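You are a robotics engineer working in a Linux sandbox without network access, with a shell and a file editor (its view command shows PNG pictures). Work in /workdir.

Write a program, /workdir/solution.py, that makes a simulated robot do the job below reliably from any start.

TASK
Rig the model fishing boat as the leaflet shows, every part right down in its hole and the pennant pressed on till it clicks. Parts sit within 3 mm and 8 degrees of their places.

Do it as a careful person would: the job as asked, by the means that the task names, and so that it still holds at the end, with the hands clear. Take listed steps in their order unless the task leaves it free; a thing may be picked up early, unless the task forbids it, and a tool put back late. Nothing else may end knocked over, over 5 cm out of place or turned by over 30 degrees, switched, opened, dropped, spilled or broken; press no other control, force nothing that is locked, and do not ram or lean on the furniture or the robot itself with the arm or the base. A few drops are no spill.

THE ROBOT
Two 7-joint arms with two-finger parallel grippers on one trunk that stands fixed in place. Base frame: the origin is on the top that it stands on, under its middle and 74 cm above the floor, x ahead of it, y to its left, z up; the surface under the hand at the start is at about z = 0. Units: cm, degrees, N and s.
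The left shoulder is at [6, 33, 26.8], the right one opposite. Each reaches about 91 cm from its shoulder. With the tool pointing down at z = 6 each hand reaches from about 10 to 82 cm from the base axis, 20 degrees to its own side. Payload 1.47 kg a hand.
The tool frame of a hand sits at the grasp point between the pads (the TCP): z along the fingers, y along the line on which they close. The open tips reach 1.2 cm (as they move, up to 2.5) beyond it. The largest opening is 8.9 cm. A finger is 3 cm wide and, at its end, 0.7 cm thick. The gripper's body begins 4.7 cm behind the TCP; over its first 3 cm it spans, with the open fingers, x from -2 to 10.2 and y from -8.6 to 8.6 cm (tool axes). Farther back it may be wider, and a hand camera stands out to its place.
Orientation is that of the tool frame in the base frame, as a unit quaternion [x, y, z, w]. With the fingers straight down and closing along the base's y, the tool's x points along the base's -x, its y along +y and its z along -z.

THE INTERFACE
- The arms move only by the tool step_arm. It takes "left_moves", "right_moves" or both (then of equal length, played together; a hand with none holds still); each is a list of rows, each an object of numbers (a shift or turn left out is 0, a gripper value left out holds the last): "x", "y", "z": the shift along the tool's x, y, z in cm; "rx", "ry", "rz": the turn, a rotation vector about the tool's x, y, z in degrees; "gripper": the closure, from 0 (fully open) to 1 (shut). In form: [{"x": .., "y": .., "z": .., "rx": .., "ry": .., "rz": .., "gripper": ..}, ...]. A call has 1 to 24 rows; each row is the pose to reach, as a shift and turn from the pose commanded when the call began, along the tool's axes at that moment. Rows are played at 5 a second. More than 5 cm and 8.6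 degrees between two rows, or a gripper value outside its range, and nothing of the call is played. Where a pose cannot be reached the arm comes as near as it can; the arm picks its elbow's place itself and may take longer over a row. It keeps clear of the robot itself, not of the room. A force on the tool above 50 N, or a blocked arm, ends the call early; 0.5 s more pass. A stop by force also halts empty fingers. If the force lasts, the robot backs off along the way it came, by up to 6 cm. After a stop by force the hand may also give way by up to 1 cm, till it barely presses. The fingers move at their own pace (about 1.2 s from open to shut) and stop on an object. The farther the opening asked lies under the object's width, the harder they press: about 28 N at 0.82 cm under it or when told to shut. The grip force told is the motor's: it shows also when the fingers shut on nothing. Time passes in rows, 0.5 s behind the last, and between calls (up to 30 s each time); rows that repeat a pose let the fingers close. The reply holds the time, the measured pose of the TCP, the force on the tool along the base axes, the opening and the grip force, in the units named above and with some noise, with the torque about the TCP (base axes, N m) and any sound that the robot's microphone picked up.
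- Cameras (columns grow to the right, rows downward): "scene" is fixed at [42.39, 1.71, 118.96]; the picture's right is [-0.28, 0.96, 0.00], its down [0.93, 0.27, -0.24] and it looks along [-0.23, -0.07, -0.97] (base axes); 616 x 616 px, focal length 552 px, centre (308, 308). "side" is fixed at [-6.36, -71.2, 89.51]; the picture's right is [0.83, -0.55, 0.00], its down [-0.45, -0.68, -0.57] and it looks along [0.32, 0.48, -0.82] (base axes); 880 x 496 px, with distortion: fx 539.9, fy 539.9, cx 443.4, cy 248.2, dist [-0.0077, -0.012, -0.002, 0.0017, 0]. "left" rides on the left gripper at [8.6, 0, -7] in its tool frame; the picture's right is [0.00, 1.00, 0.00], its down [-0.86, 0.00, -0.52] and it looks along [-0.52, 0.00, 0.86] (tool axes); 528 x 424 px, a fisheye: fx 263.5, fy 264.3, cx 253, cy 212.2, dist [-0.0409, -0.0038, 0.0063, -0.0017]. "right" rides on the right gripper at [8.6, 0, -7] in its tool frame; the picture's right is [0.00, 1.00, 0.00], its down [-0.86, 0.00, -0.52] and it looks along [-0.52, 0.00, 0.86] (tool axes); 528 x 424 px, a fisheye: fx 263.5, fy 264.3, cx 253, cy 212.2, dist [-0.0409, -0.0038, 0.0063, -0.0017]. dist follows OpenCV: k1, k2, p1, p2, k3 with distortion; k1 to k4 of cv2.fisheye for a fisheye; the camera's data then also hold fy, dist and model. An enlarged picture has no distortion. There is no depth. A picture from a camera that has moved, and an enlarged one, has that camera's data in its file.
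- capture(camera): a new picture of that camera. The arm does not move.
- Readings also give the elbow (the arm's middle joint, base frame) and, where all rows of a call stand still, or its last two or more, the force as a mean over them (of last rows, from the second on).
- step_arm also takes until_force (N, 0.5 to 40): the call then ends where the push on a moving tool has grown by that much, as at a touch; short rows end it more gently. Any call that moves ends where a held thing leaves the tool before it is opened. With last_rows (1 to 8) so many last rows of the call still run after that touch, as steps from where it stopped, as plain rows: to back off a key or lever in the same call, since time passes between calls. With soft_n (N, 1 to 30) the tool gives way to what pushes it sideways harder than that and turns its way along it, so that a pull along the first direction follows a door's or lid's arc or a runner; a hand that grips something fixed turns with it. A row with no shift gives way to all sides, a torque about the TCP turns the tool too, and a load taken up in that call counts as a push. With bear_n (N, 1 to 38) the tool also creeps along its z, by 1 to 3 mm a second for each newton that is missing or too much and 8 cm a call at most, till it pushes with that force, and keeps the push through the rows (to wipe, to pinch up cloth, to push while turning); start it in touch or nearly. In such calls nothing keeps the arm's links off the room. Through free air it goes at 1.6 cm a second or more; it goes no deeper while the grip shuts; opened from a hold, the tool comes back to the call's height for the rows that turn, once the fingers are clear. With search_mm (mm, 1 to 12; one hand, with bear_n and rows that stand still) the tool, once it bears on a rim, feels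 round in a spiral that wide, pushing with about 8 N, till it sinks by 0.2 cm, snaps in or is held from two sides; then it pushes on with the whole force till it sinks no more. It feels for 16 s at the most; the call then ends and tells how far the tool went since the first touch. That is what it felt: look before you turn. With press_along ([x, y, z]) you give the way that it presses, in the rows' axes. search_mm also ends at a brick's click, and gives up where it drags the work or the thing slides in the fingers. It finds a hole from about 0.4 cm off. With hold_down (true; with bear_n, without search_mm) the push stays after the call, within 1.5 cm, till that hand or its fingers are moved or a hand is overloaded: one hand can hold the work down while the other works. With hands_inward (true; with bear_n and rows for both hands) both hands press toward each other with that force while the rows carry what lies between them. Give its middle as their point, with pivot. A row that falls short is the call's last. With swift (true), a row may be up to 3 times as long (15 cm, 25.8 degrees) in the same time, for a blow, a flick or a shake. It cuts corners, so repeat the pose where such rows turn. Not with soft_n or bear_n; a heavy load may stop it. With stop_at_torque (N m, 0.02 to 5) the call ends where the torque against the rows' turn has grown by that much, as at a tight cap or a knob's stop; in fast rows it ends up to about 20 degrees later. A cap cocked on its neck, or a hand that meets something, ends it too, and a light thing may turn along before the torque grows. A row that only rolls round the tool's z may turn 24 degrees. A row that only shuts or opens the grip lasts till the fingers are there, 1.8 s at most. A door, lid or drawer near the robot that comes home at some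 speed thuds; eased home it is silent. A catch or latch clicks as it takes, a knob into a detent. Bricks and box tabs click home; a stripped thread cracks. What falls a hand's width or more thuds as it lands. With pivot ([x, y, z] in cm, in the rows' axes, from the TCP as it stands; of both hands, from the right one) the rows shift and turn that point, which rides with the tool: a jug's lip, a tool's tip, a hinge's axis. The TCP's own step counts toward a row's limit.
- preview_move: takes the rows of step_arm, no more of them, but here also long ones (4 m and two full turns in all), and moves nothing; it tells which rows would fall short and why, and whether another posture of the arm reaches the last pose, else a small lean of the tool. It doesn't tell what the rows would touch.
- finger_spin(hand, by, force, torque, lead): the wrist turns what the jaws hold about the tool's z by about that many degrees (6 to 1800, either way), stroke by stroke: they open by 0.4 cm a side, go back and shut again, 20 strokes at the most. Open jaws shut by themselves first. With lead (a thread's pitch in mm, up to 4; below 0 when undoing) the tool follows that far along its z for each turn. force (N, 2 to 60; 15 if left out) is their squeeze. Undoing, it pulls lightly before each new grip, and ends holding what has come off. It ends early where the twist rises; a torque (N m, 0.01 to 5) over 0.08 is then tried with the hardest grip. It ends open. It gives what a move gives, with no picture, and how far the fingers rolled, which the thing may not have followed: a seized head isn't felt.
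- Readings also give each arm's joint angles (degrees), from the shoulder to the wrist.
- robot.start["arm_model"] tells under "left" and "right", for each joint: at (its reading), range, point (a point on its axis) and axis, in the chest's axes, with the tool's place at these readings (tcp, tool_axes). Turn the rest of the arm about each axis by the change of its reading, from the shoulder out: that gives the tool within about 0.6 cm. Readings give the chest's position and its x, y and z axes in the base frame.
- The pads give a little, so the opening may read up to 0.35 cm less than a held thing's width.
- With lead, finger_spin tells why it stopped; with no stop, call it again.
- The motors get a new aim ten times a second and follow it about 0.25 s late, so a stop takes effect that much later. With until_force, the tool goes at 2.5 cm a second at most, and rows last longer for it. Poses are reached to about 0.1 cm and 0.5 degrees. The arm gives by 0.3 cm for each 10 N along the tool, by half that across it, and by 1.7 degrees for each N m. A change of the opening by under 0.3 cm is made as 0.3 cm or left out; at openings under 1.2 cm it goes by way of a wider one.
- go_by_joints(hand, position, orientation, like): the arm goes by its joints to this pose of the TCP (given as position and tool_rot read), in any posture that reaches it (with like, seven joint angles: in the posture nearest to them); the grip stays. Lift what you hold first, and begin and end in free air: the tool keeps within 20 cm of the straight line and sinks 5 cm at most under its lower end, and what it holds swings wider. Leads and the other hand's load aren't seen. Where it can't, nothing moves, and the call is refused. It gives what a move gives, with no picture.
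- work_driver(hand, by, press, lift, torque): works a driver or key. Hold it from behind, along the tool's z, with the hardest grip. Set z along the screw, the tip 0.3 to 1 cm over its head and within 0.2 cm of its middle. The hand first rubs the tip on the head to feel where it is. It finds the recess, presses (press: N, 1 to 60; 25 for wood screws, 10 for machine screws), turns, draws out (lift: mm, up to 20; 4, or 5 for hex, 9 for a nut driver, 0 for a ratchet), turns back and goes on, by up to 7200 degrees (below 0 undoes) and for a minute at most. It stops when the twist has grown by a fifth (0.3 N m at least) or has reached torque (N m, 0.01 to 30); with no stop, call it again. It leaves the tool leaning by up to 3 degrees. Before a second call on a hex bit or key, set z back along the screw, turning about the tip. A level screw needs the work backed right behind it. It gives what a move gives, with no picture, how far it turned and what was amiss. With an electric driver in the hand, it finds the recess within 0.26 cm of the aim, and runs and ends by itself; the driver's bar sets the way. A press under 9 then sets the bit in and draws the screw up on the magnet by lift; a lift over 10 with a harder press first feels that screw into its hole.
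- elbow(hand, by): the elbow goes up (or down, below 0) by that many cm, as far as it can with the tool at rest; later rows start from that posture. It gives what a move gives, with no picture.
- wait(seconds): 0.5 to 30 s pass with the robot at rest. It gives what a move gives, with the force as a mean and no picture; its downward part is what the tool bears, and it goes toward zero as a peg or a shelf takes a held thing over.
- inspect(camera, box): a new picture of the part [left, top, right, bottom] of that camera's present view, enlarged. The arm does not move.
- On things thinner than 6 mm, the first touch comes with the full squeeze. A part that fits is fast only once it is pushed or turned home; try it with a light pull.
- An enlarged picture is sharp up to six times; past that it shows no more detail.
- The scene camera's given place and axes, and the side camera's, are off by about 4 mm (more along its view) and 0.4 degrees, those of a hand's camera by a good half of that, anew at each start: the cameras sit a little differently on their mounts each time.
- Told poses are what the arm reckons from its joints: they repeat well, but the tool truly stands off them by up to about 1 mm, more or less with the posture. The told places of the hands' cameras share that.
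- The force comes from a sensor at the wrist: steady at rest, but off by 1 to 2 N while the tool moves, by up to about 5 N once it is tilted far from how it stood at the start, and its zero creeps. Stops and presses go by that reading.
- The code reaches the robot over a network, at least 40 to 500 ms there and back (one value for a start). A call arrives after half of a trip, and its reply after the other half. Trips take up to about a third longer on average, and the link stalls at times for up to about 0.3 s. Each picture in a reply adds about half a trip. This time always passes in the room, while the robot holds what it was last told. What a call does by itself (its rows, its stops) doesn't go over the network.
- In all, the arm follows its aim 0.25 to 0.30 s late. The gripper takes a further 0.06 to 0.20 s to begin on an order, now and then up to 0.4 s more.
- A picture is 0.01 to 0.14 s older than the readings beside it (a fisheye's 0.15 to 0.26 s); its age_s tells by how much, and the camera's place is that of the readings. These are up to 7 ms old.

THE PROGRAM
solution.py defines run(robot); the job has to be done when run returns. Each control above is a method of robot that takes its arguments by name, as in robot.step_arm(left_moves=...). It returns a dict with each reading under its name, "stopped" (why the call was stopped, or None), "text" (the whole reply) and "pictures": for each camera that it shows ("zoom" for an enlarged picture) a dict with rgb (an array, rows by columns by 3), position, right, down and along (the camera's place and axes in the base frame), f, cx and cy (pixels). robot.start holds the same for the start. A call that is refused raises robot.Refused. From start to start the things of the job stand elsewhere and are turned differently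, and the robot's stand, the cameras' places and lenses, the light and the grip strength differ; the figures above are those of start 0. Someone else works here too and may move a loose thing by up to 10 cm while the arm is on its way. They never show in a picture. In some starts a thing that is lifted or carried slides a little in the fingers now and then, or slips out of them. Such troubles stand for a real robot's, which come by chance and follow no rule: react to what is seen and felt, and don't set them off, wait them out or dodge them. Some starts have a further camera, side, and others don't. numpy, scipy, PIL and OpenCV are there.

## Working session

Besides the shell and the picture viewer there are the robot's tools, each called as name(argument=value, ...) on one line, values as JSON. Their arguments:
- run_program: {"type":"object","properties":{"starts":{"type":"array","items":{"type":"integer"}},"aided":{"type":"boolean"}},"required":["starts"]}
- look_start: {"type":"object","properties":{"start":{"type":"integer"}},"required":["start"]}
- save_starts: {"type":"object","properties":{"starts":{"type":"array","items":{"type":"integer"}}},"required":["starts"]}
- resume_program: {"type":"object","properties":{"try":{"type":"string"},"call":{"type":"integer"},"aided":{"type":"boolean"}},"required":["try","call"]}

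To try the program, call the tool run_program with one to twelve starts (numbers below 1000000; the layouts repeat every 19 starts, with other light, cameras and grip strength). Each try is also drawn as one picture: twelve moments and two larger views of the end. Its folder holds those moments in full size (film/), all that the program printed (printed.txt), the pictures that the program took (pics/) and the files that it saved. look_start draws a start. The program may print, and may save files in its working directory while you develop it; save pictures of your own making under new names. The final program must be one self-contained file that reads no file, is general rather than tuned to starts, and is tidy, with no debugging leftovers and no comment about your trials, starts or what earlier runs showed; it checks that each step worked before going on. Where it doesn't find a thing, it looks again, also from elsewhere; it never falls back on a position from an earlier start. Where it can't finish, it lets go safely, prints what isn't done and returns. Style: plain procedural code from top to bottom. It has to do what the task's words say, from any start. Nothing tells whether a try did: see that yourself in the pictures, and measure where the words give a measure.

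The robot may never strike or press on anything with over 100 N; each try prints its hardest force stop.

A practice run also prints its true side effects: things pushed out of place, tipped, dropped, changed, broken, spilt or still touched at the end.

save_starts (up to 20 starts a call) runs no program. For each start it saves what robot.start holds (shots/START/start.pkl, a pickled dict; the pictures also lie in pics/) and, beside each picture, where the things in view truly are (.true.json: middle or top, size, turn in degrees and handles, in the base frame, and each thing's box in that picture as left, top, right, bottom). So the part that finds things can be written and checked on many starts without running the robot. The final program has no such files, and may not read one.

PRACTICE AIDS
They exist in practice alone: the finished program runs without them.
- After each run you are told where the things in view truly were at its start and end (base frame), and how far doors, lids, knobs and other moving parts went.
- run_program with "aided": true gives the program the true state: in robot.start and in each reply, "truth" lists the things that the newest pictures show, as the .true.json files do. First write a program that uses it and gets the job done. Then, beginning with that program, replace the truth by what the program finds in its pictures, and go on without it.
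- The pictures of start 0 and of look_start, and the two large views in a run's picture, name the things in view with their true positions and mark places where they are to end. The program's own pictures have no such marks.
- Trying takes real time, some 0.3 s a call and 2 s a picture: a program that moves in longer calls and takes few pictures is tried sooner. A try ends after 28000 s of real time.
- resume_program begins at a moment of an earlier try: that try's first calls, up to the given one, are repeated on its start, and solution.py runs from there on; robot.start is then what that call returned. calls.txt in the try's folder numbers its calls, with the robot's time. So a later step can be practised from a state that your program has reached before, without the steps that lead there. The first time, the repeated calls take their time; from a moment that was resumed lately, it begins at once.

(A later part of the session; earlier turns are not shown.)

View /workdir/v/a.png

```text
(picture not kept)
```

```bash
cd /workdir && cat src/e_vision.py
```

```text
# ---------------------------------------------------------------- matching shapes to pictures

EDGE_DIRECTIONS = 8
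UPRIGHT = 0.04    # how much an upright match is favoured over a lying one
GRID = np.array([pose((x, y, 0)) - pose() for x in range(-5, 6) for y in range(-5, 6)])    # level shifts of a pose
TINT = np.array([[1, -1, 0], [0, -1, 1], [1 / 3, 1 / 3, 1 / 3]], np.float32)
# Mean and spread of log(red / green), log(blue / green) and log(brightness / that of the table).
COLOURS = {
    "table": ((-0.11, -0.23, 0.0), (0.045, 0.05, 0.25)), "green": ((-0.23, -0.36, -0.18), (0.08, 0.06, 0.25)),
    "wood": ((0.3, -0.46, 0.22), (0.055, 0.07, 0.18)), "brown": ((0.41, -0.48, 0.0), (0.07, 0.09, 0.22)),
    "dark": ((0.38, -0.34, -0.45), (0.07, 0.12, 0.32)), "black": ((0.08, -0.14, -0.7), (0.11, 0.11, 0.32)),
    "white": ((0.09, -0.15, 0.45), (0.08, 0.08, 0.28)), "red": ((0.72, -0.3, -0.25), (0.11, 0.12, 0.25)),
    "juice": ((0.68, -0.52, -0.6), (0.18, 0.16, 0.25)), "yellow": ((0.35, -0.85, -0.1), (0.1, 0.17, 0.3)),
    "blue": ((-0.05, 0.42, -0.15), (0.13, 0.2, 0.3))}


def read_picture(hand, shot):
    """Prepare an enlarged picture: its true camera pose, its edges and what stands in its way."""
    told = Rotation.from_matrix(np.column_stack([shot["right"], shot["down"], shot["along"]])).as_matrix()
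    arm = now[hand]
    arm["tool"] = tool = pose(shot["position"], told) @ inverse(CAMERA)
    smooth = cv2.GaussianBlur(shot["rgb"].astype(np.float32), (0, 0), 1.0)
    slopes = np.array([cv2.Sobel(smooth, -1, 1, 0), cv2.Sobel(smooth, -1, 0, 1)]) / 8
    grain = np.percentile(np.sqrt((slopes[:, ::4, ::4] ** 2).sum((0, 3))), 35)
    return dict(smooth=smooth, slopes=slopes, faint=max(1.5, 2.5 * grain), f=shot["f"],
                centre=np.array([shot["cx"], shot["cy"]]) - 0.5, size=np.array(smooth.shape[1::-1]),
                camera=tool @ arm["camera"], tool=tool, hand=hand, distances=[],
                gripper={**gripper_poses("left"), **gripper_poses("right")})


def snap(hand, points, least=3.0):
    """An enlarged picture from the hand's camera that shows these points, and at least that many cm."""
    lens = now["robot"].start["pictures"][hand]
    seen = apply(inverse(now[hand]["tool"] @ now[hand]["camera"]), np.atleast_2d(points))
    seen = np.vstack([seen, seen.mean(0) + box(least, least, 0)])
    matrix = np.array([[lens["f"], 0, lens["cx"]], [0, lens["fy"], lens["cy"]], [0, 0, 1]])
    flat = seen[None, :, :2] / seen[None, :, 2:].clip(1)
    pixels = cv2.fisheye.distortPoints(flat, matrix, np.array(lens["dist"]))[0].clip((70, 20), (440, 370))
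    middle, half = (pixels.min(0) + pixels.max(0)) / 2, (np.ptp(pixels, axis=0) / 2 + 8).clip(36, 160)
    frame = np.r_[middle - half, middle + half].clip(0).astype(int).tolist()
    time.sleep(0.25)    # pictures are older than the readings, so the arm must have stood still a while
    return read_picture(hand, now["robot"].inspect(camera=hand, box=frame)["pictures"]["zoom"])


def project(picture, points):
    seen = apply(inverse(picture["camera"]), points)
    return seen[..., :2] / seen[..., 2:].clip(0.5) * picture["f"] + picture["centre"]


def sight(picture, pixels):
    """The directions in which the camera sees these pixels."""
    flat = (pixels - picture["centre"]) / picture["f"]
    return flat @ picture["camera"][:3, :2].T + picture["camera"][:3, 2]


def in_frame(picture, pixels, border=4):
    return ((pixels > border) & (pixels < picture["size"] - 1 - border)).all(-1)


def screens(picture, but):
    """The poses of all that is known to stand in the picture, but for one thing."""
    things = {**places, **picture["gripper"]}
    for hand in HANDS:
        if now[hand]["holds"]:
            tool = picture["tool"] if hand == picture["hand"] else now[hand]["tool"]
            things[now[hand]["holds"]] = tool @ now[hand]["hold"]
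    return {name: T for name, T in things.items() if name != but}


def first_hits(eye, things, targets):
    """For the line of sight to each target: the share of it at which it meets a thing, and that colour."""
    rays = unit(targets - eye)
    shares, colours = np.full(len(targets), np.inf), np.full(len(targets), "table", "U8")
    for name, T in things.items():
        body, back = SHAPES[kind(name)], inverse(T)
        middle = apply(T, body["middle"]) - eye
        near = np.flatnonzero(middle @ middle - (rays @ middle) ** 2 < body["radius"] ** 2)
        if len(near):
            hits = ray_hits(body, apply(back, eye), apply(back, targets[near]))
            nearer = hits.min(1) < shares[near]
            shares[near[nearer]] = hits.min(1)[nearer]
            colours[near[nearer]] = body["colours"][hits.argmin(1)[nearer]]
    return shares, colours


def cover(names, points):
    """How deep each point lies under the top of the things named."""
    shares = first_hits(1e5 * EZ, {name: places[name] for name in names}, np.reshape(points, (-1, 3)))[0]
    return 1e5 * (1 - shares.clip(max=1)).reshape(np.shape(points)[:-1])


def view_of(picture, name):
    """The picture made ready for matching one thing against all else that is known."""
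    return dict(picture, body=SHAPES[kind(name)], screens=screens(picture, name))


def in_work_area(points, margin=0.0):
    """Whether each point lies that far inside the table, this side of the bottles and not behind the leaflet."""
    x, y, _ = np.transpose(points)
    right, left = np.add(places["clutter"][1, 3], (-8, 104)) if "clutter" in places else (-80, 100)
    inside = (margin - 6 < x) & (x < 75 - margin) & (right + margin < y) & (y < left - margin)
    if "leaflet" in places:
        behind, aside, _ = apply(inverse(places["leaflet"]), points).T
        inside &= (behind < 1) | (abs(aside) > 21)
    return inside


def colour_gains(view):
    """For each colour, at half size: how much better it explains each pixel than the known things do."""
    if "gains" not in view:
        tints = np.log(view["smooth"][::2, ::2] + 8) @ TINT.T
        rows, columns = np.mgrid[2:view["size"][1]:6, 2:view["size"][0]:6]
        eye, rays = view["camera"][:3, 3], sight(view, np.column_stack([columns.ravel(), rows.ravel()]))
        depths, expected = first_hits(eye, view["screens"], eye + rays)
        expected[np.isinf(depths) & ~in_work_area(eye - rays * eye[2] / rays[:, 2:].clip(max=-1e-3))] = "any"
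        view["depths"], expected = np.float32(depths.reshape(rows.shape)), expected.reshape(rows.shape)
        casts = np.vstack([tints[1::3, 1::3][expected == colour] - mean for colour, (mean, _) in COLOURS.items()])
        casts = np.vstack([casts[abs(casts[:, :2]).max(1) < 0.14], [(0, 0, 4.7)] * 50])
        tints -= np.median(casts, axis=0)
        odds = {colour: -0.25 * (((tints - np.float32(mean)) / np.float32(spread)) ** 2).sum(2)
                for colour, (mean, spread) in COLOURS.items()}
        best = np.max(list(odds.values()), axis=0).clip(-3)
        likeness = {colour: np.exp(odd - best) for colour, odd in odds.items()}
        explained = np.zeros_like(best)
        for colour in np.unique(expected):
            around = cv2.dilate(np.float32(expected == colour), np.ones((3, 3)))
            explained = np.maximum(explained, cv2.resize(around, best.shape[::-1]) * likeness.get(colour, 1))
        view["gains"] = {colour: like - explained for colour, like in likeness.items()}
    return view["gains"]


def edge_distances(view):
    """For each direction of an edge's normal: the distance from each pixel to the nearest such edge."""
    if not view["distances"]:
        gx, gy = view["slopes"]
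        edges = cv2.Canny(np.int16(gx * 16), np.int16(gy * 16), view["faint"] * 10, view["faint"] * 20,
                          L2gradient=True) > 0
        doubled = np.arctan2((2 * gx * gy).sum(2), (gx * gx - gy * gy).sum(2))
        for direction in np.arange(EDGE_DIRECTIONS) * 2 * np.pi / EDGE_DIRECTIONS:
            others = np.ones(edges.shape, np.uint8)
            others[edges] = np.cos(doubled[edges] - direction) < 0.76
            view["distances"].append(cv2.distanceTransform(others, cv2.DIST_L2, 3).clip(0, 1000))
    return view["distances"]


def direction_bins(vectors):
    return np.round(np.arctan2(vectors[:, 1], vectors[:, 0]) / np.pi * EDGE_DIRECTIONS).astype(int) % EDGE_DIRECTIONS


def outline(view, T, spacing=0.1):
    """Points of the body at which the picture should show an edge, the edge's normal there, and their solids.

    Each direction gets the points of 12 cm of edges at most, so that short ends count beside long sides.
    """
    body, eye = view["body"], apply(inverse(T), view["camera"][:3, 3])
    ends = body["corners"][body["ends"]]
    facing = np.einsum("ekj,ej->ek", body["normals"], eye - ends[:, 0])
    edges = np.flatnonzero((facing[:, 0] * facing[:, 1] < 0) & (body["colours"][body["owner"]] != "any"))
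    lengths = np.linalg.norm(np.cross(ends[edges, 1] - ends[edges, 0], unit(ends[edges].mean(1) - eye)), axis=1)
    directions = direction_bins(np.diff(project(view, apply(T, ends[edges])), axis=1)[:, 0])
    stations = np.arange(spacing / 2, lengths.sum(), spacing)
    on = np.searchsorted(np.cumsum(lengths), stations)
    share = ((np.cumsum(lengths)[on] - stations) / lengths[on])[:, None]
    edges = edges[on]
    points = ends[edges, 0] * share + ends[edges, 1] * (1 - share)
    shown = in_frame(view, project(view, apply(T, points)))
    groups = [np.flatnonzero(shown & (directions[on] == direction)) for direction in range(EDGE_DIRECTIONS)]
    shown = np.concatenate([group[::int(len(group) * spacing / 12) + 1] for group in groups])
    points, edges = points[shown], edges[shown]
    outward = unit(np.cross(ends[edges, 1] - ends[edges, 0], points - eye))
    outward *= np.sign((outward * body["normals"][edges].sum(1)).sum(1))[:, None]
    pixel = outward * np.linalg.norm(points - eye, axis=1, keepdims=True) / view["f"]
    own = body["owner"][edges]
    within, beside = ray_hits(body, eye, points - 0.6 * pixel), ray_hits(body, eye, points + 1.5 * pixel)
    keep = np.isfinite(within.min(1)) & (within.argmin(1) == own) & (beside.min(1) > 0.97)
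    keep &= (beside.min(1) > 1.02) | (body["colours"][beside.argmin(1)] != body["colours"][own])
    hidden = first_hits(apply(T, eye), view["screens"], apply(T, np.r_[points - 2 * pixel, points + 3 * pixel]))[0]
    keep &= hidden.reshape(2, -1).min(0) > 1 - 0.3 / np.linalg.norm(points - eye, axis=1)
    return points[keep], unit((outward[keep] @ T[:3, :3].T @ view["camera"][:3, :3])[:, :2]), own[keep]


def visible_dots(view, T, count=400):
    """Points of the body's surface that the picture should show, their colours and their shares of its view."""
    body, eye = view["body"], apply(inverse(T), view["camera"][:3, 3])
    dots, colours = body["dots"][:count], body["colours"][body["dot_owner"][:count]]
    facing = (body["dot_normals"][:count] * unit(eye - dots)).sum(1)
    keep = (facing > 0.15) & (colours != "any")
    keep[keep] = ray_hits(body, eye, dots[keep]).min(1) > 0.9999
    whole = facing[keep].sum()
    keep &= in_frame(view, project(view, apply(T, dots)))
    keep[keep] = first_hits(apply(T, eye), view["screens"], apply(T, dots[keep]))[0] > 0.99
    return dots[keep], colours[keep], facing[keep] / max(whole, 1e-9)


def rate(view, T, poses, slack):
    """How well edges and colours in the view suit each of these poses near T, within the slack (cm)."""
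    def values(image, points, shrink):
        pixels = project(view, apply_each(poses, points))
        return cv2.remap(image, np.float32(pixels / shrink), None, cv2.INTER_LINEAR, borderMode=cv2.BORDER_REPLICATE)

    scale = view["f"] / np.linalg.norm(apply(T, view["body"]["middle"]) - view["camera"][:3, 3])
    scores = np.zeros(len(poses))
    points, normals, _ = outline(view, T, 0.17)
    directions = direction_bins(normals)
    counts = np.bincount(directions, minlength=EDGE_DIRECTIONS)
    for direction in np.flatnonzero(counts):
        apart = values(edge_distances(view)[direction], points[directions == direction], 1)
        near = 1 / (1 + (apart / np.hypot(1.2, slack * scale)) ** 2)
        scores += near.mean(1) * counts[direction] ** 0.7 / ((counts ** 0.7).sum() + 5)
    dots, colours, shares = visible_dots(view, T)
    for colour in np.unique(colours):
        scores += 0.5 * values(colour_gains(view)[colour], dots[colours == colour], 2) @ shares[colours == colour]
    return scores


def nearest_edges(picture, pixels, normals, reach):
    """Along each normal, the offset (pixels) to the likeliest edge and how clear that edge is."""
    offsets = np.arange(-reach - 1, reach + 2.0)
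    grid = (pixels[:, None] + normals[:, None] * offsets[:, None]).astype(np.float32)
    gx, gy = (cv2.remap(slope, grid, None, cv2.INTER_LINEAR) for slope in picture["slopes"])
    nx, ny = normals.T[:, :, None, None]
    across, along = np.linalg.norm(gx * nx + gy * ny, axis=2), np.linalg.norm(gx * ny - gy * nx, axis=2)
    before, here, after = across[:, :-2], across[:, 1:-1], across[:, 2:]
    clear = ((here - 2 * along[:, 1:-1]).clip(0) / picture["faint"]) ** 2
    clear = clear / (clear + 1) * (here > before) * (here >= after)
    best = np.arange(len(pixels)), (clear * here ** 0.25 * np.exp(-(offsets[1:-1] / reach) ** 2)).argmax(1)
    fraction = (before - after)[best] / (2 * (before - 2 * here + after)[best] - 1e-9)
    return offsets[1:-1][best[1]] + fraction.clip(-1, 1), clear[best]


def refine(views, T, frame, play, change=np.zeros(6), reaches=(8, 5, 3, 2)):
    """Pull the outline onto the edges in all the views; each solid may seem a little thicker or thinner.

    The play is the expected error of T along and about the frame's axes, the change a first guess at it.
    Gives the pose, and the share of the outline that then lies on an edge.
    """
    inner, solids = inverse(frame) @ T, np.eye(len(views[0]["body"]["solids"]))
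    T, support = frame @ twist(change * play) @ inner, 0.0
    for reach in reaches:
        rows = []
        for view in views:
            points, normals, owners = outline(view, T)
            if len(points) < 10:
                continue
            points = apply(T, points)
            offsets, clear = nearest_edges(view, project(view, points), normals, reach)
            seen = apply(inverse(view["camera"]), points)
            scale = view["f"] / seen[:, 2:]
            pull = np.column_stack([normals, -(normals * seen[:, :2]).sum(1) / seen[:, 2]]) * scale
            pull = pull @ view["camera"][:3, :3].T @ frame[:3, :3]
            rates = np.hstack([pull, np.cross(apply(inverse(frame), points), pull)]) * play
            swells = solids[owners] * scale * 0.012
            rows.append(np.column_stack([offsets, clear, np.hypot(1.5, 0.03 * scale), rates, swells]))
        if not rows:
            return T, 0.0
        rows = np.vstack(rows)
        (offsets, clear, noise), rates = rows[:, :3].T, rows[:, 3:]
        so_far, misses = np.r_[change, np.zeros(len(solids))], offsets
        for _ in range(5):
            weighted = rates.T * clear / noise ** 2 / (1 + (misses / np.maximum(reach / 3, noise / 2)) ** 2)
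            update = np.linalg.solve(weighted @ rates + np.eye(len(so_far)), weighted @ offsets - so_far)
            misses = offsets - rates @ update
        change = change + update[:6]
        T = frame @ twist(change * play) @ inner
        support = np.mean(clear * (abs(misses) < noise))
    return T, support


def fit(views, T, frame, play):
    """The pose near T that suits the views best, and its support; frame and play as for refine."""
    chance, play = np.random.default_rng(0), np.asarray(play)
    inner = inverse(frame) @ T
    extent = max(play[:3].max(), play[3:].max() * views[0]["body"]["radius"])
    best = np.zeros((1, 6))
    for spread in (1.3, 0.4, 0.15, 0.05)[:2 + 2 * (extent > 0.25)]:
        changes = np.vstack([best, best[chance.integers(len(best), size=1200)] + spread * chance.normal(size=(1200, 6))])
        poses = frame @ twists(changes * play) @ inner
        scores = np.mean([rate(view, poses[0], poses, 0.25 * spread * extent) for view in views], axis=0)
        order = np.argsort(0.002 * (changes ** 2).sum(1) - scores)
        best = changes[order[:12]]
    results = [refine(views, T, frame, play, change) for change in (np.zeros(6), best[0])]
    return results[int(results[1][1] > results[0][1] + 0.01)]


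def widening_fit(views, T, frame, play, wider_plays):
    """A fit within the play or, where that is poor, a clearly better one within the wider plays."""
    T, support = fit(views, T, frame, play)
    for number, wider in enumerate(wider_plays):
        if support < (0.72 if number else 0.86):
            other = fit(views, T, frame, wider)
            T, support = other if other[1] > support + 0.08 else (T, support)
    return T, support


def best_first(matches):
    return sorted(matches, key=lambda match: -match[0])


def likely_spots(view, colours):
    """Spots (strength, pixel) at which these colours of the view's thing gather unexplained."""
    body, gains = view["body"], colour_gains(view)
    shares = np.mean(body["colours"][body["dot_owner"], None] == colours, axis=0)
    blur = 0.07 * np.sqrt(body["area"] * shares.sum()) * view["f"] / view["camera"][2, 3]
    shrink = max(1, int(blur / 2))
    heat = 0
    for colour, share in zip(colours, shares / shares.sum()):
        if colour != "any":
            gain = cv2.resize(gains[colour].clip(0), None, fx=1 / shrink, fy=1 / shrink, interpolation=cv2.INTER_AREA)
            inner, outer = (ndimage.gaussian_filter(gain, wide * blur / shrink, mode="constant") for wide in (1, 3))
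            telling = 0.1 if colour in ("white", "black") else 1
            heat = heat + np.sqrt(telling * share * (inner - outer).clip(0))
    rows, columns = np.nonzero(heat == ndimage.maximum_filter(heat, int(4 * blur / shrink) | 1).clip(0.05))
    return zip(heat[rows, columns], np.column_stack([columns, rows]) * 2 * shrink + shrink - 1)


def best_rests(view, name, colours, pixel, level):
    """The best matches (score, pose) of the thing resting at that level, with these colours about that pixel."""
    body, eye, ray = view["body"], view["camera"][:3, 3], sight(view, pixel)
    pitch, coloured = 0.12 + 0.05 * body["radius"], np.isin(body["colours"], colours)[body["dot_owner"][:400]]
    shifts, matches = GRID * pitch, []
    for rest in rest_poses(name):
        twins = len(same_turns(name, 12)) if abs(rest[2, 2]) > 0.99 else 1
        for yaw in range(0, 360 // twins, 12):
            T = pose(level * EZ, turn(EZ, yaw)) @ rest
            facing = (-body["dot_normals"][:400] @ T[:3, :3].T @ ray).clip(1e-6) * coloured
            seen = apply(T, facing @ body["dots"][:400] / facing.sum())
            T = shifted(T, eye + ray * (seen[2] - eye[2]) / ray[2] - seen)
            scores = rate(view, T, T + shifts, pitch)
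            matches.append((scores.max() + UPRIGHT * rest[2, 2], T + shifts[scores.argmax()]))
    results = []
    for _, T in best_first(matches)[:5]:
        frame = pose(apply(T, body["middle"]))
        reach = int(np.clip(1.5 * pitch * view["f"] / eye[2], 3, 16))
        T = refine([view], T, frame, (pitch, pitch, 0.005, 0.0005, 0.0005, 0.15), reaches=(reach, reach, 3, 2))[0]
        results.append((rate(view, T, T[None], 0.05)[0] + UPRIGHT * (T[2, 2] - 1), T))
    return results


def search(name, pictures, allowed, spots, colours=()):
    """Matches (score, pose) of the thing at rest, the best first, where all its colours or these gather most."""
    body, seeds, matches, apart = SHAPES[kind(name)], [], [], []
    colours = np.unique(colours or body["colours"])
    for picture in pictures:
        view, eye = view_of(picture, name), picture["camera"][:3, 3]
        for heat, pixel in likely_spots(view, colours):
            ray = sight(view, pixel)
            foot = eye - ray * eye[2] / min(ray[2], -1e-3)
            if allowed(foot):
                seeds.append((heat, view, pixel, eye, foot))
    for _, view, pixel, eye, foot in best_first(seeds)[:spots]:
        matches += best_rests(view, name, colours, pixel, 0.0)
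        for top in TOPS if name in SEATS else ():
            if np.isfinite(first_hits(eye, {top: places[top]}, foot[None])[0][0]):
                matches += best_rests(view, name, colours, pixel, places[top][2, 3])
    for score, T in best_first(matches):
        point = apply(T, body["middle"])
        if allowed(point) and all(np.linalg.norm(point - apply(known, body["middle"])) > 4 for _, known in apart):
            apart.append((score, T))
    return apart


def distinct(name, poses):
    """The poses without those in which the thing lies about as in an earlier one."""
    kept, twins = [], same_turns(name, 12)
    for T in poses:
        if not any(is_near(T @ twin, known, 1, 12) for twin in twins for known in kept):
            kept.append(T)
    return kept


def colour_cloud(views, colour, cells):
    """How well the views that show these points in space agree that each has that colour, unexplained."""
    votes = 0
    for view in views:
        gains, pixels = np.float32(colour_gains(view)[colour]), np.float32(project(view, cells))
        gains = cv2.dilate(np.minimum(gains, 2 * gains), np.ones((3, 3)))
        shown = cv2.remap(view["depths"], pixels / 6, None, cv2.INTER_NEAREST)
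        shown = shown > apply(inverse(view["camera"]), cells)[..., 2] - 0.5
        votes = votes + shown * cv2.remap(gains, pixels / 2, None, cv2.INTER_LINEAR)
    return (0.5 + 0.5 * votes / len(views)).clip(0) ** 4


def search_space(name, views, target, reach):
    """Rough poses, leaning in any way, at which a thing within reach of the target shows its colours in all views."""
    body, chance = SHAPES[kind(name)], now["chance"]
    pitch, size = (reach + body["radius"]) / 50, (100, 100, 85)
    corner = np.maximum(target - pitch * np.divide(size, 2), (-np.inf, -np.inf, -pitch))
    cells = corner + pitch * np.indices(size).reshape(3, size[0], -1).transpose(1, 2, 0)
    dots, colours = body["dots"][:200], body["colours"][body["dot_owner"][:200]]
    clouds = {colour: colour_cloud(views, colour, cells).reshape(size) for colour in np.unique(colours)}
    poses = twists(np.hstack([np.zeros((20000, 3)), Rotation.random(20000, chance).as_rotvec()]))
    for some, (colour, cloud) in zip(np.array_split(poses, len(clouds)), clouds.items()):
        odds = np.float64(cloud.ravel()) ** 3 + 1e-12
        anchors = chance.choice(dots[colours == colour], len(some))
        some[:, :3, 3] = (chance.choice(cells.reshape(-1, 3), len(some), p=odds / odds.sum())
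                          - np.einsum("nij,nj->ni", some[:, :3, :3], anchors))
    for blur, count in ((0.7, 80), (0.7, 80), (0.35, 60), (0.35, 60), (0.18, 40), (0.18, 40), (0.1, 40)):
        scores = 0
        for colour, cloud in clouds.items():
            at = np.moveaxis(apply_each(poses, dots[colours == colour]) - corner, -1, 0) / pitch
            values = ndimage.map_coordinates(ndimage.gaussian_filter(cloud, blur / pitch), at, order=1)
            scores = scores + values.mean(1) * np.mean(colours == colour) ** 0.5
        winners = np.arange(0, len(poses), 100) + scores.reshape(-1, 100).argmax(1)
        best = poses[winners[np.argsort(-scores[winners])[:count]]]
        changes = chance.normal(size=(100 * count, 6)) * blur * np.repeat((0.7, 1.5 / body["radius"]), 3)
        changes[::100] = 0
        poses = np.repeat(best, 100, axis=0) @ pose(body["middle"]) @ twists(changes) @ pose(-body["middle"])
    return distinct(name, best)[:10]
```

```bash
cd /workdir && cat src/g_planning.py
```

```text
# ---------------------------------------------------------------- choosing grips

# How far the tips pass the grip point, and how far that point lies off the middle of the pads.
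BITES = np.array([(depth, aside) for depth in (1.7, 1.1, 0.75, 0.45, 0.25) for aside in (0, -0.5, 0.5, -1, 1)])
SLACKS, RELEASE = np.array([1.8, 0.9]), 0.9    # how much wider than the part the fingers open to take it and let it go
BITE_COSTS = 0.35 / BITES[:, 0] + 0.5 * BITES[:, 1] ** 2 + 0.6 / SLACKS[:, None] - 0.5
MIDDLE = (38, 0, 0)    # the spot of the table that both hands reach best
MEETINGS = ((32, 0, 33), (22, 0, 33), (42, 0, 33), (32, 0, 42))    # where one hand may pass a part to the other


def hand_gaps(room, poses, balls, enough):
    """For each pose of the tool, the least gap between these balls of it and the room."""
    return room_gaps(room, apply_each(poses, balls[:, :3]), balls[:, 3], enough)


@functools.cache
def room_of(name):
    """The part alone, as something to keep off."""
    return dict(tree=cKDTree(SHAPES[kind(name)]["crust"]), floor=-np.inf)


def hindrance(name, poses, width):
    """For each pose of the tool on a part, how much it is in the way of a hand that takes the part from above."""
    way = dict(tree=cKDTree(GRIPS[name][-1][0] + np.outer(np.arange(0, 6, 0.5), EZ)), floor=-np.inf)
    return 1.6 * (1.9 - hand_gaps(way, poses, np.vstack([fine_hand(width), fine_hand(0)]), 1.9).clip(0))


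@functools.cache
def grip_families(name, to_seat):
    """Each way to turn the tool for a grip: its width, and for each bite the tool's pose on the part and its costs."""
    families = []
    for point, lines, width, cost in GRIPS[name] + ([] if to_seat else HANDLES[name]):
        for axes in (line @ turn(EY, lean) for line in lines for lean in range(0, 360, 15)):
            poses = np.array([pose(point + axes @ (aside, 0, depth - tip_reach(width)), axes)
                              for depth, aside in BITES])
            shut = hand_gaps(room_of(name), poses, fine_hand(width) + (0, 0, 0.2, 0), 0.3)
            gaps = [np.minimum(shut, hand_gaps(room_of(name), poses, fine_hand(width + slack), 0.1))
                    for slack in SLACKS]
            hides_mast = name == "pennant" and axes[2] @ TO_CAMERA > 0.97
            costs = cost + BITE_COSTS + (hides_mast if to_seat else hindrance(name, poses, width))
            costs[(shut >= 0.15) | (np.array(gaps) <= -0.08)] = np.inf
            if np.isfinite(costs.min()):
                families.append(dict(width=width, axes=axes, poses=poses, costs=costs))
    return families


def lean_cost(axes, steepest):
    """How unwelcome it is to lean the tool so; the camera may look down at most that far from upright."""
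    lean = np.degrees(np.arccos(np.clip(-axes[2, 2], -1, 1)))
    slant = np.degrees(np.arccos(np.clip(axes[2] @ TO_CAMERA, -1, 1)))
    return np.inf if lean > 95 or slant > steepest else (lean / 65) ** 2 + 0.5 * (slant / steepest) ** 2


def leg(T, direction, gaps_at, wanted):
    """Tool poses from T in that direction, until gaps_at tells of the gap wanted or of the best there is."""
    poses = np.array([shifted(T, direction * distance) for distance in np.arange(1.5, 26, 1.5)])
    gaps = gaps_at(poses)
    return poses[:max(3, 1 + np.argmax(gaps >= min(wanted, gaps.max())))]


def free_shifts(name, T, room):
    """Level shifts, the shortest first, along which the part at T runs into nothing."""
    crust = apply(T, thin(SHAPES[kind(name)]["crust"], 0.5)) + 0.5 * EZ
    shifts = lathe([(length, 0) for length in np.arange(0, 12, 0.5)], sides=16).reshape(-1, 16, 3)
    touches = np.isfinite(room["tree"].query(crust + shifts[..., None, :], distance_upper_bound=0.3)[0]).sum(-1)
    return shifts[np.cumsum(touches > touches[0] + 1, axis=0) == 0]


def way_out(name, T, room):
    """The shift that the part at T needs to come out from under other things."""
    crust, others = apply(T, thin(SHAPES[kind(name)]["crust"], 1)), places.keys() - {name}
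    if cover(others, crust).max() > 2.3 and not is_near(T, nearest_seat(name, T), 2.5, 25):
        for shift in free_shifts(name, T, room):
            if cover(others, crust + shift - unit(shift)).max() < 2.3 and cover(others, crust + shift).max() < 2.3:
                return shift + 0.5 * EZ
    return np.zeros(3)


def station(hand, name, T, hold, opening, room, shift=np.zeros(3)):
    """How the arm stands with the part at T, backs off empty, and after the shift rises loaded; None if it cannot."""
    tool = T @ inverse(hold)
    rough, other_arm = rough_hand(opening), room.get("other_arm", standing_arm(OTHER[hand], PARKED))

    def arm_costs(postures):
        centres, radii = arm_balls(hand, postures, rough)
        links = slice(FOREARM.start, len(LINK_BALLS))
        gaps = np.minimum(room_gaps(room, centres[:, links], radii[links]), robot_gaps(hand, centres, radii, other_arm))
        return np.where(gaps > 1.2, strain(postures) + 0.1 * (4.5 - gaps).clip(0) ** 2, np.inf)

    postures = postures_for(hand, tool)
    costs = arm_costs(postures) if len(postures) else np.array([np.inf])
    if np.isinf(costs.min()):
        return None
    back = leg(tool, -tool[:3, 2], lambda poses: np.minimum(
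        hand_gaps(room, poses, rough, 2.5), hand_gaps(room_of(name), inverse(T) @ poses, rough, 2.5)), 2.5)
    loaded = np.vstack([rough, load_balls(name, hold)])
    up = np.vstack([np.linspace(tool, shifted(tool, shift), int(np.linalg.norm(shift))),
                    leg(shifted(tool, shift), EZ, lambda poses: hand_gaps(room, poses, loaded, 4), 4)])
    if hand_gaps(room, np.vstack([back, up]), fine_hand(opening), 0.3).min() < 0.1:
        return None
    for choice in np.argsort(costs)[:min(8, np.isfinite(costs).sum())]:
        ways = follow(hand, postures[choice], back), follow(hand, postures[choice], up)
        if ways[0] is not None and ways[1] is not None:
            cost = max(costs[choice], arm_costs(np.vstack(ways)).max())
            if np.isfinite(cost):
                return dict(cost=cost, part=T, hold=hold, shift=shift, back=ways[0][-1], up=ways[1][-1])
    return None


def repeats(hand, end):
    """How many steps with this part have ended short of its seat with the tool about as at this end of a carry."""
    return sum(is_near(end["part"] @ inverse(end["hold"]), T, 12, 25) for T in now[hand]["tried"])


def plan_carry(name, start, seats, hands, room):
    """The best hand, grip and postures that take the part from the start to one of the seats.

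    With no seats, it is only to be picked up. The cost is infinite where there is no way.
    """
    families, ends = grip_families(kind(name), bool(seats)), [start, *seats]
    leans = np.array([[lean_cost(T[:3, :3] @ family["axes"], 55 if end else 72) for end, T in enumerate(ends)]
                      for family in families])
    leans = leans[:, :1] + (leans[:, 1:] if seats else 0)
    floors, shift = leans + [[family["costs"].min()] for family in families], way_out(name, start, room)

    @functools.cache
    def crowding(family, end, slack):
        shut, opened = (fine_hand(families[family]["width"] + extra) for extra in (0, slack))
        gaps = hand_gaps(room, ends[end] @ families[family]["poses"], np.vstack([shut[shut[:, 2] > 1.5], opened]), 0.35)
        return np.where(gaps > 0.08, 20 * (0.35 - gaps) ** 2, np.inf)

    @functools.cache
    def stand(hand, family, bite, end, slack):
        hold, opening = inverse(families[family]["poses"][bite]), families[family]["width"] + slack
        return station(hand, name, ends[end], hold, opening, room, shift * (end == 0))

    best, patience = dict(cost=np.inf, hand=hands[0]), 25
    for family, goal in zip(*np.unravel_index(np.argsort(floors, axis=None), floors.shape)):
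        if floors[family, goal] + 0.4 >= best["cost"] or patience <= 0:
            break
        costs = families[family]["costs"] + leans[family, goal] + [crowding(family, 0, slack) for slack in SLACKS]
        if seats and np.isfinite(costs.min()):
            costs += crowding(family, goal + 1, RELEASE)
        if costs.min() + 0.3 >= best["cost"]:
            continue
        wide, bite = np.unravel_index(costs.argmin(), costs.shape)
        patience -= np.isfinite(best["cost"])
        for hand in hands:
            pick = stand(hand, family, bite, 0, SLACKS[wide])
            put = pick and seats and stand(hand, family, bite, goal + 1, RELEASE)
            cost = costs.min() + sum(end["cost"] + repeats(hand, end) for end in (pick, put) if end)
            if (put if seats else pick) and cost < best["cost"]:
                best = dict(cost=cost, hand=hand, pick=pick, put=put, width=families[family]["width"],
                            slack=SLACKS[wide])
    return best


def resting_places(name, rests):
    """Poses of the part in these ways of resting, turned every way, on the freest spots of the table."""
    crusts = np.vstack([apply(T, SHAPES[kind(other)]["crust"]) for other, T in places.items() if other != name])
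    spots = np.mgrid[22:56:2, -50:60:2, 0:1].reshape(3, -1).T
    spots = spots[in_work_area(spots, 14)]
    merits = cKDTree(crusts * (1, 1, 0)).query(spots)[0].clip(0, 12) - 0.04 * np.linalg.norm(spots - MIDDLE, axis=1)
    poses = []
    for _ in range(2):
        best = spots[merits.argmax()]
        merits[np.linalg.norm(spots - best, axis=1) < 15] = -np.inf
        for rest in rests:
            twins = len(same_turns(name, 45)) if abs(rest[2, 2]) > 0.99 and kind(name) not in ROUND else 1
            poses += [pose(best, turn(EZ, yaw)) @ rest for yaw in range(0, 360 // twins, 45 // twins)]
    return poses


def plan_way(name, spare):
    """The carry to the part's seat or, where that is awkward, a way to pick it up for the other hand; or None."""
    room, seats = dict(room_without(name), spare=spare), seats_of(name)
    plans = [plan_carry(name, places[name], seats, HANDS, room)]
    if plans[0]["cost"] > 5:
        for hand in HANDS:
            plans.append(plan_carry(name, places[name], [], [hand], room))
            plans[-1]["cost"] += 3 + min(plan_carry(name, seats[0], seats[:1], [OTHER[hand]], room)["cost"] / 2, 8)
    plan = min(plans, key=lambda plan: plan["cost"])
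    return plan if np.isfinite(plan["cost"]) else None


def fingers_behind(name, way):
    """Free poses of the shut fingers from which they meet the part on that way, the most promising first."""
    chance, balls, tools, costs = now["chance"], fine_hand(0), [], []
    points = apply(places[name], SHAPES[kind(name)]["dots"])
    lowest = max(points[:, 2].min(), 0) + 0.25
    offsets = abs(np.cross(way, points - points.mean(0))[:, 2])
    for point in chance.choice(points[(points[:, 2] > lowest + 0.2) & (offsets < 0.7 * offsets.max())], 2000):
        yaw, lean, roll = chance.random(3) ** (1, 1.5, 1) * (360, 90, 360)
        axes = turn(EZ, yaw) @ turn(EY, 180 + lean) @ turn(EZ, roll)
        soles = balls[:, :3] @ axes.T - balls[:, 3:] * EZ
        sole = soles[soles[:, 2] < soles[:, 2].min() + 0.05].mean(0)
        tools.append(pose(np.r_[point[:2], max(point[2] - 1, lowest)] - chance.uniform(1, 3) * way - sole, axes))
        costs.append(lean_cost(axes, 150) + 0.3 * abs(np.cross(way, point - points.mean(0))[2]) + 0.3 * point[2])
    tools = np.array(tools)[np.argsort(costs)]
    return tools[hand_gaps(room_without(), tools, balls, 0.3) > 0.2]


def plan_shove(name):
    """The hand and its postures for pushing a part into the open with the tips of the shut fingers."""
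    T, room, start = places[name], room_without(name), middle_of(name) * (1, 1, 0)
    shifts = free_shifts(name, T, room)
    shifts = shifts[(shifts.any(1) & in_work_area(start + shifts, 15)) | (shifts @ (MIDDLE - start) > 0)]
    ends = start + shifts
    merits = (sum(room["tree"].query(ends + z * EZ)[0].clip(0, 10) for z in (4, 12, 20))
              + 2 * np.linalg.norm(shifts, axis=1).clip(0, 4) - 0.2 * np.linalg.norm(ends - MIDDLE, axis=1))
    shifts = shifts[np.argsort(-merits)]
    for shift in shifts[np.sort(np.unique(unit(shifts).round(2), axis=0, return_index=True)[1])]:
        for tool in fingers_behind(name, unit(shift))[:60:2]:
            for hand in HANDS:
                if put := station(hand, name, T, inverse(tool) @ T, 0, room, shift + unit(shift)):
                    return hand, put
    raise Trouble(f"no hand reaches the {name}")


def offer_posture(giver, axes):
    """An easy posture that holds the part out with the tool turned so and lets the hand draw back, or None."""
    arm, room, other_arm = now[giver], room_without(), standing_arm(OTHER[giver], PARKED)
    grip_point = apply(arm["hold"], GRIPS[kind(arm["holds"])][-1][0])
    for point in MEETINGS:
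        tool = pose(point - axes @ grip_point, axes)
        for posture in sorted(postures_for(giver, tool), key=strain)[:24:6]:
            way = follow(giver, posture, [tool @ pose(-back * EZ) for back in range(0, 13, 3)])
            if way is not None and free_gaps(giver, way, tool_balls(giver), room, other_arm).min() > 3:
                return posture
    return None


def plan_pass(giver, seats):
    """The other hand's carry from this one to one of the seats, with the posture that offers the part; or None."""
    name, hold = now[giver]["holds"], now[giver]["hold"]
    postures = [offer_posture(giver, turn(EZ, yaw * MIRROR[giver][1]) @ turn(EY, tilt) @ turn(EZ, roll))
                for yaw, tilt in ((90, 90), (45, 90), (90, 135), (70, 60)) for roll in range(0, 360, 45)]
    offers = [(tool_at(giver, posture), posture) for posture in postures if posture is not None]
    best = dict(cost=np.inf)
    for number, (tool, posture) in enumerate(sorted(offers, key=lambda offer: -(offer[0] @ hold)[2, 2])):
        room = room_without(**gripper_poses(giver, tool) | gripper_poses(giver, tool, RELEASE))
        balls = standing_arm(giver, posture)
        room.update(other_arm=balls[balls[:, 3] > 2], spare=0.2)
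        plan = plan_carry(name, tool @ hold, seats, [OTHER[giver]], room)
        best = min(best, dict(plan, offer=posture), key=lambda plan: plan["cost"])
        if best["cost"] < 2.5 + 0.12 * number:
            break
    return best if np.isfinite(best["cost"]) else None


def best_station(hand, goals):
    """The best way to bring the part, as it is held now, to one of the goals, or None."""
    arm, room = now[hand], room_without()
    opening = arm["width"] + RELEASE
    best, least = None, np.inf
    for T in goals:
        tool = T @ inverse(arm["hold"])
        lean, gap = lean_cost(tool[:3, :3], 75), hand_gaps(room, tool[None], fine_hand(opening), 0.3)[0]
        put = gap > 0.05 and lean < least and station(hand, arm["holds"], T, arm["hold"], opening, room)
        if put and lean + put["cost"] < least:
            best, least = put, lean + put["cost"]
    return best


def plan_rest(hand):
    """How to put the held part on the table, as it would rest there or else as it is held."""
    name, axes = now[hand]["holds"], held_pose(hand)[:3, :3]
    corners = corners_of(name, pose(axes=axes))
    as_held = pose(-np.r_[corners.mean(0)[:2], corners[:, 2].min()], axes)
    for rests in (rest_poses(name), [as_held, shifted(as_held, EZ)]):
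        put = best_station(hand, resting_places(name, rests))
        if put:
            return put
    raise Trouble(f"the {name} cannot be put anywhere as it is held")


def plan_press(name):
    """The hand and its postures for pressing on top of a part with shut fingers."""
    room, top = room_without(name), SHAPES[name]["corners"][:, 2].max()
    choices = []
    for lean in (0, -15, 15):
        for hand in HANDS:
            for yaw in range(0, 360, 30):
                tips = pose(top * EZ, turn(EZ, yaw) @ turn(EY, 180 + lean))
                put = station(hand, name, places[name], inverse(tips @ pose(-tip_reach(0) * EZ)), 0, room)
                if put:
                    choices.append((put["cost"] + abs(put["back"] - now[hand]["posture"]).mean() / 30, hand, put))
        if choices:
            return min(choices, key=lambda choice: choice[0])[1:]
    raise Trouble(f"no hand reaches the top of the {name}")
```

```bash
cd /workdir && cat fv.py | head -70; cat x/tsh.py; cat mk.sh; cat ed.py
```

```text
from dev import *
import sys
def load(r):
    d=glob.glob(f'runs/{r}')[-1];L=pickle.load(open(d+'/log.pkl','rb'));return L
def picture(L,i):
    p=dict(L['raw'][i]);rgb=cv2.imdecode(p['jpg'],1)[...,::-1].copy()
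    smooth = cv2.GaussianBlur(rgb.astype(np.float32), (0, 0), 1.0)
    slopes = np.array([cv2.Sobel(smooth, -1, 1, 0), cv2.Sobel(smooth, -1, 0, 1)]) / 8
    return dict(p,rgb=rgb,smooth=smooth,slopes=slopes,distances=[])
def views(L,k):
    F=L['fits'][k];return [dict(picture(L,i),body=SHAPES[kind(F['name'])],screens=s) for i,s in F['views']]
def over(v,T,tag='',z=2):
    im=cv2.resize(v['rgb'],None,fx=z,fy=z,interpolation=cv2.INTER_CUBIC)
    if T is not None:
      for u in project(v,apply(T,outline(v,T)[0])): cv2.circle(im,tuple(np.round(u*z+(z-1)/2).astype(int).tolist()),2,(0,255,255),-1)
    cv2.putText(im,tag,(6,36),0,1.2,(255,255,0),3);return im
def state(L,call):
    k=max(c for c in L['states'] if c<=call);P,N=pickle.loads(L['states'][k]);places.clear();places.update(P);now.clear();now.update(N,refusals=[])
if __name__=='__main__':
    L=load(sys.argv[1]);ims=[]
    for a in sys.argv[4:]:
        if a[0]=='p': ims.append(over(picture(L,int(a[1:])),None,a));continue
        k,_,sel=a.partition(':');k=int(k);V=views(L,k)
        for v in (V if not sel else [V[int(j)] for j in sel.split(',')]): ims.append(over(v,L['fits'][k]['R'],f"fit{k} p{v['id']}"))
    mon(ims,int(sys.argv[2]),size=int(sys.argv[3]))
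import sys;sys.path.insert(0,'/workdir');sys.path.insert(0,'/workdir/x')
from tg import *
for s in eval(sys.argv[1]):
    R=pickle.load(open(f'x/found{s}.pkl','rb'));out=f'{s}:'
    for n,(m,ok) in R.items():
        if not ok:continue
        T=scene(s,n);t=time.time()
        way=bool(plan_way(n,0))
        if way and np.random.rand()>.15:continue
        t=time.time()
        try:h,p=plan_shove(n);r=(h,p['shift'].round(1))
        except Trouble as e:r=None
        print(s,n,middle_of(n).round(0),'way',way,r,f'{time.time()-t:.0f}s',flush=True)
cd /workdir; (cat src/*.py; echo "TRACED=[n for n in 'install take insert locate set_down press_home take_stock shove'.split() if n in globals()]"; cat x/debug.py $@) > solution.py
import glob
def sub(a,b,n=1):
    hits=[f for f in sorted(glob.glob('/workdir/src/*.py')) if a in open(f).read()]
    assert len(hits)==1,(len(hits),a)
    s=open(hits[0]).read();assert s.count(a)==n,(s.count(a),a);open(hits[0],'w').write(s.replace(a,b))
def fn(name,text):
    import re
    for f in sorted(glob.glob('/workdir/src/*.py')):
        s=open(f).read();m=re.search(r'^def '+name+r'\(.*?(?=^\n\n|\Z)',s,re.S|re.M)
        if m:
            open(f,'w').write(s[:m.start()]+(text.strip('\n')+'\n'+s[m.end():] if text else s[m.end()+2:]));return
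    raise Exception(name)
```

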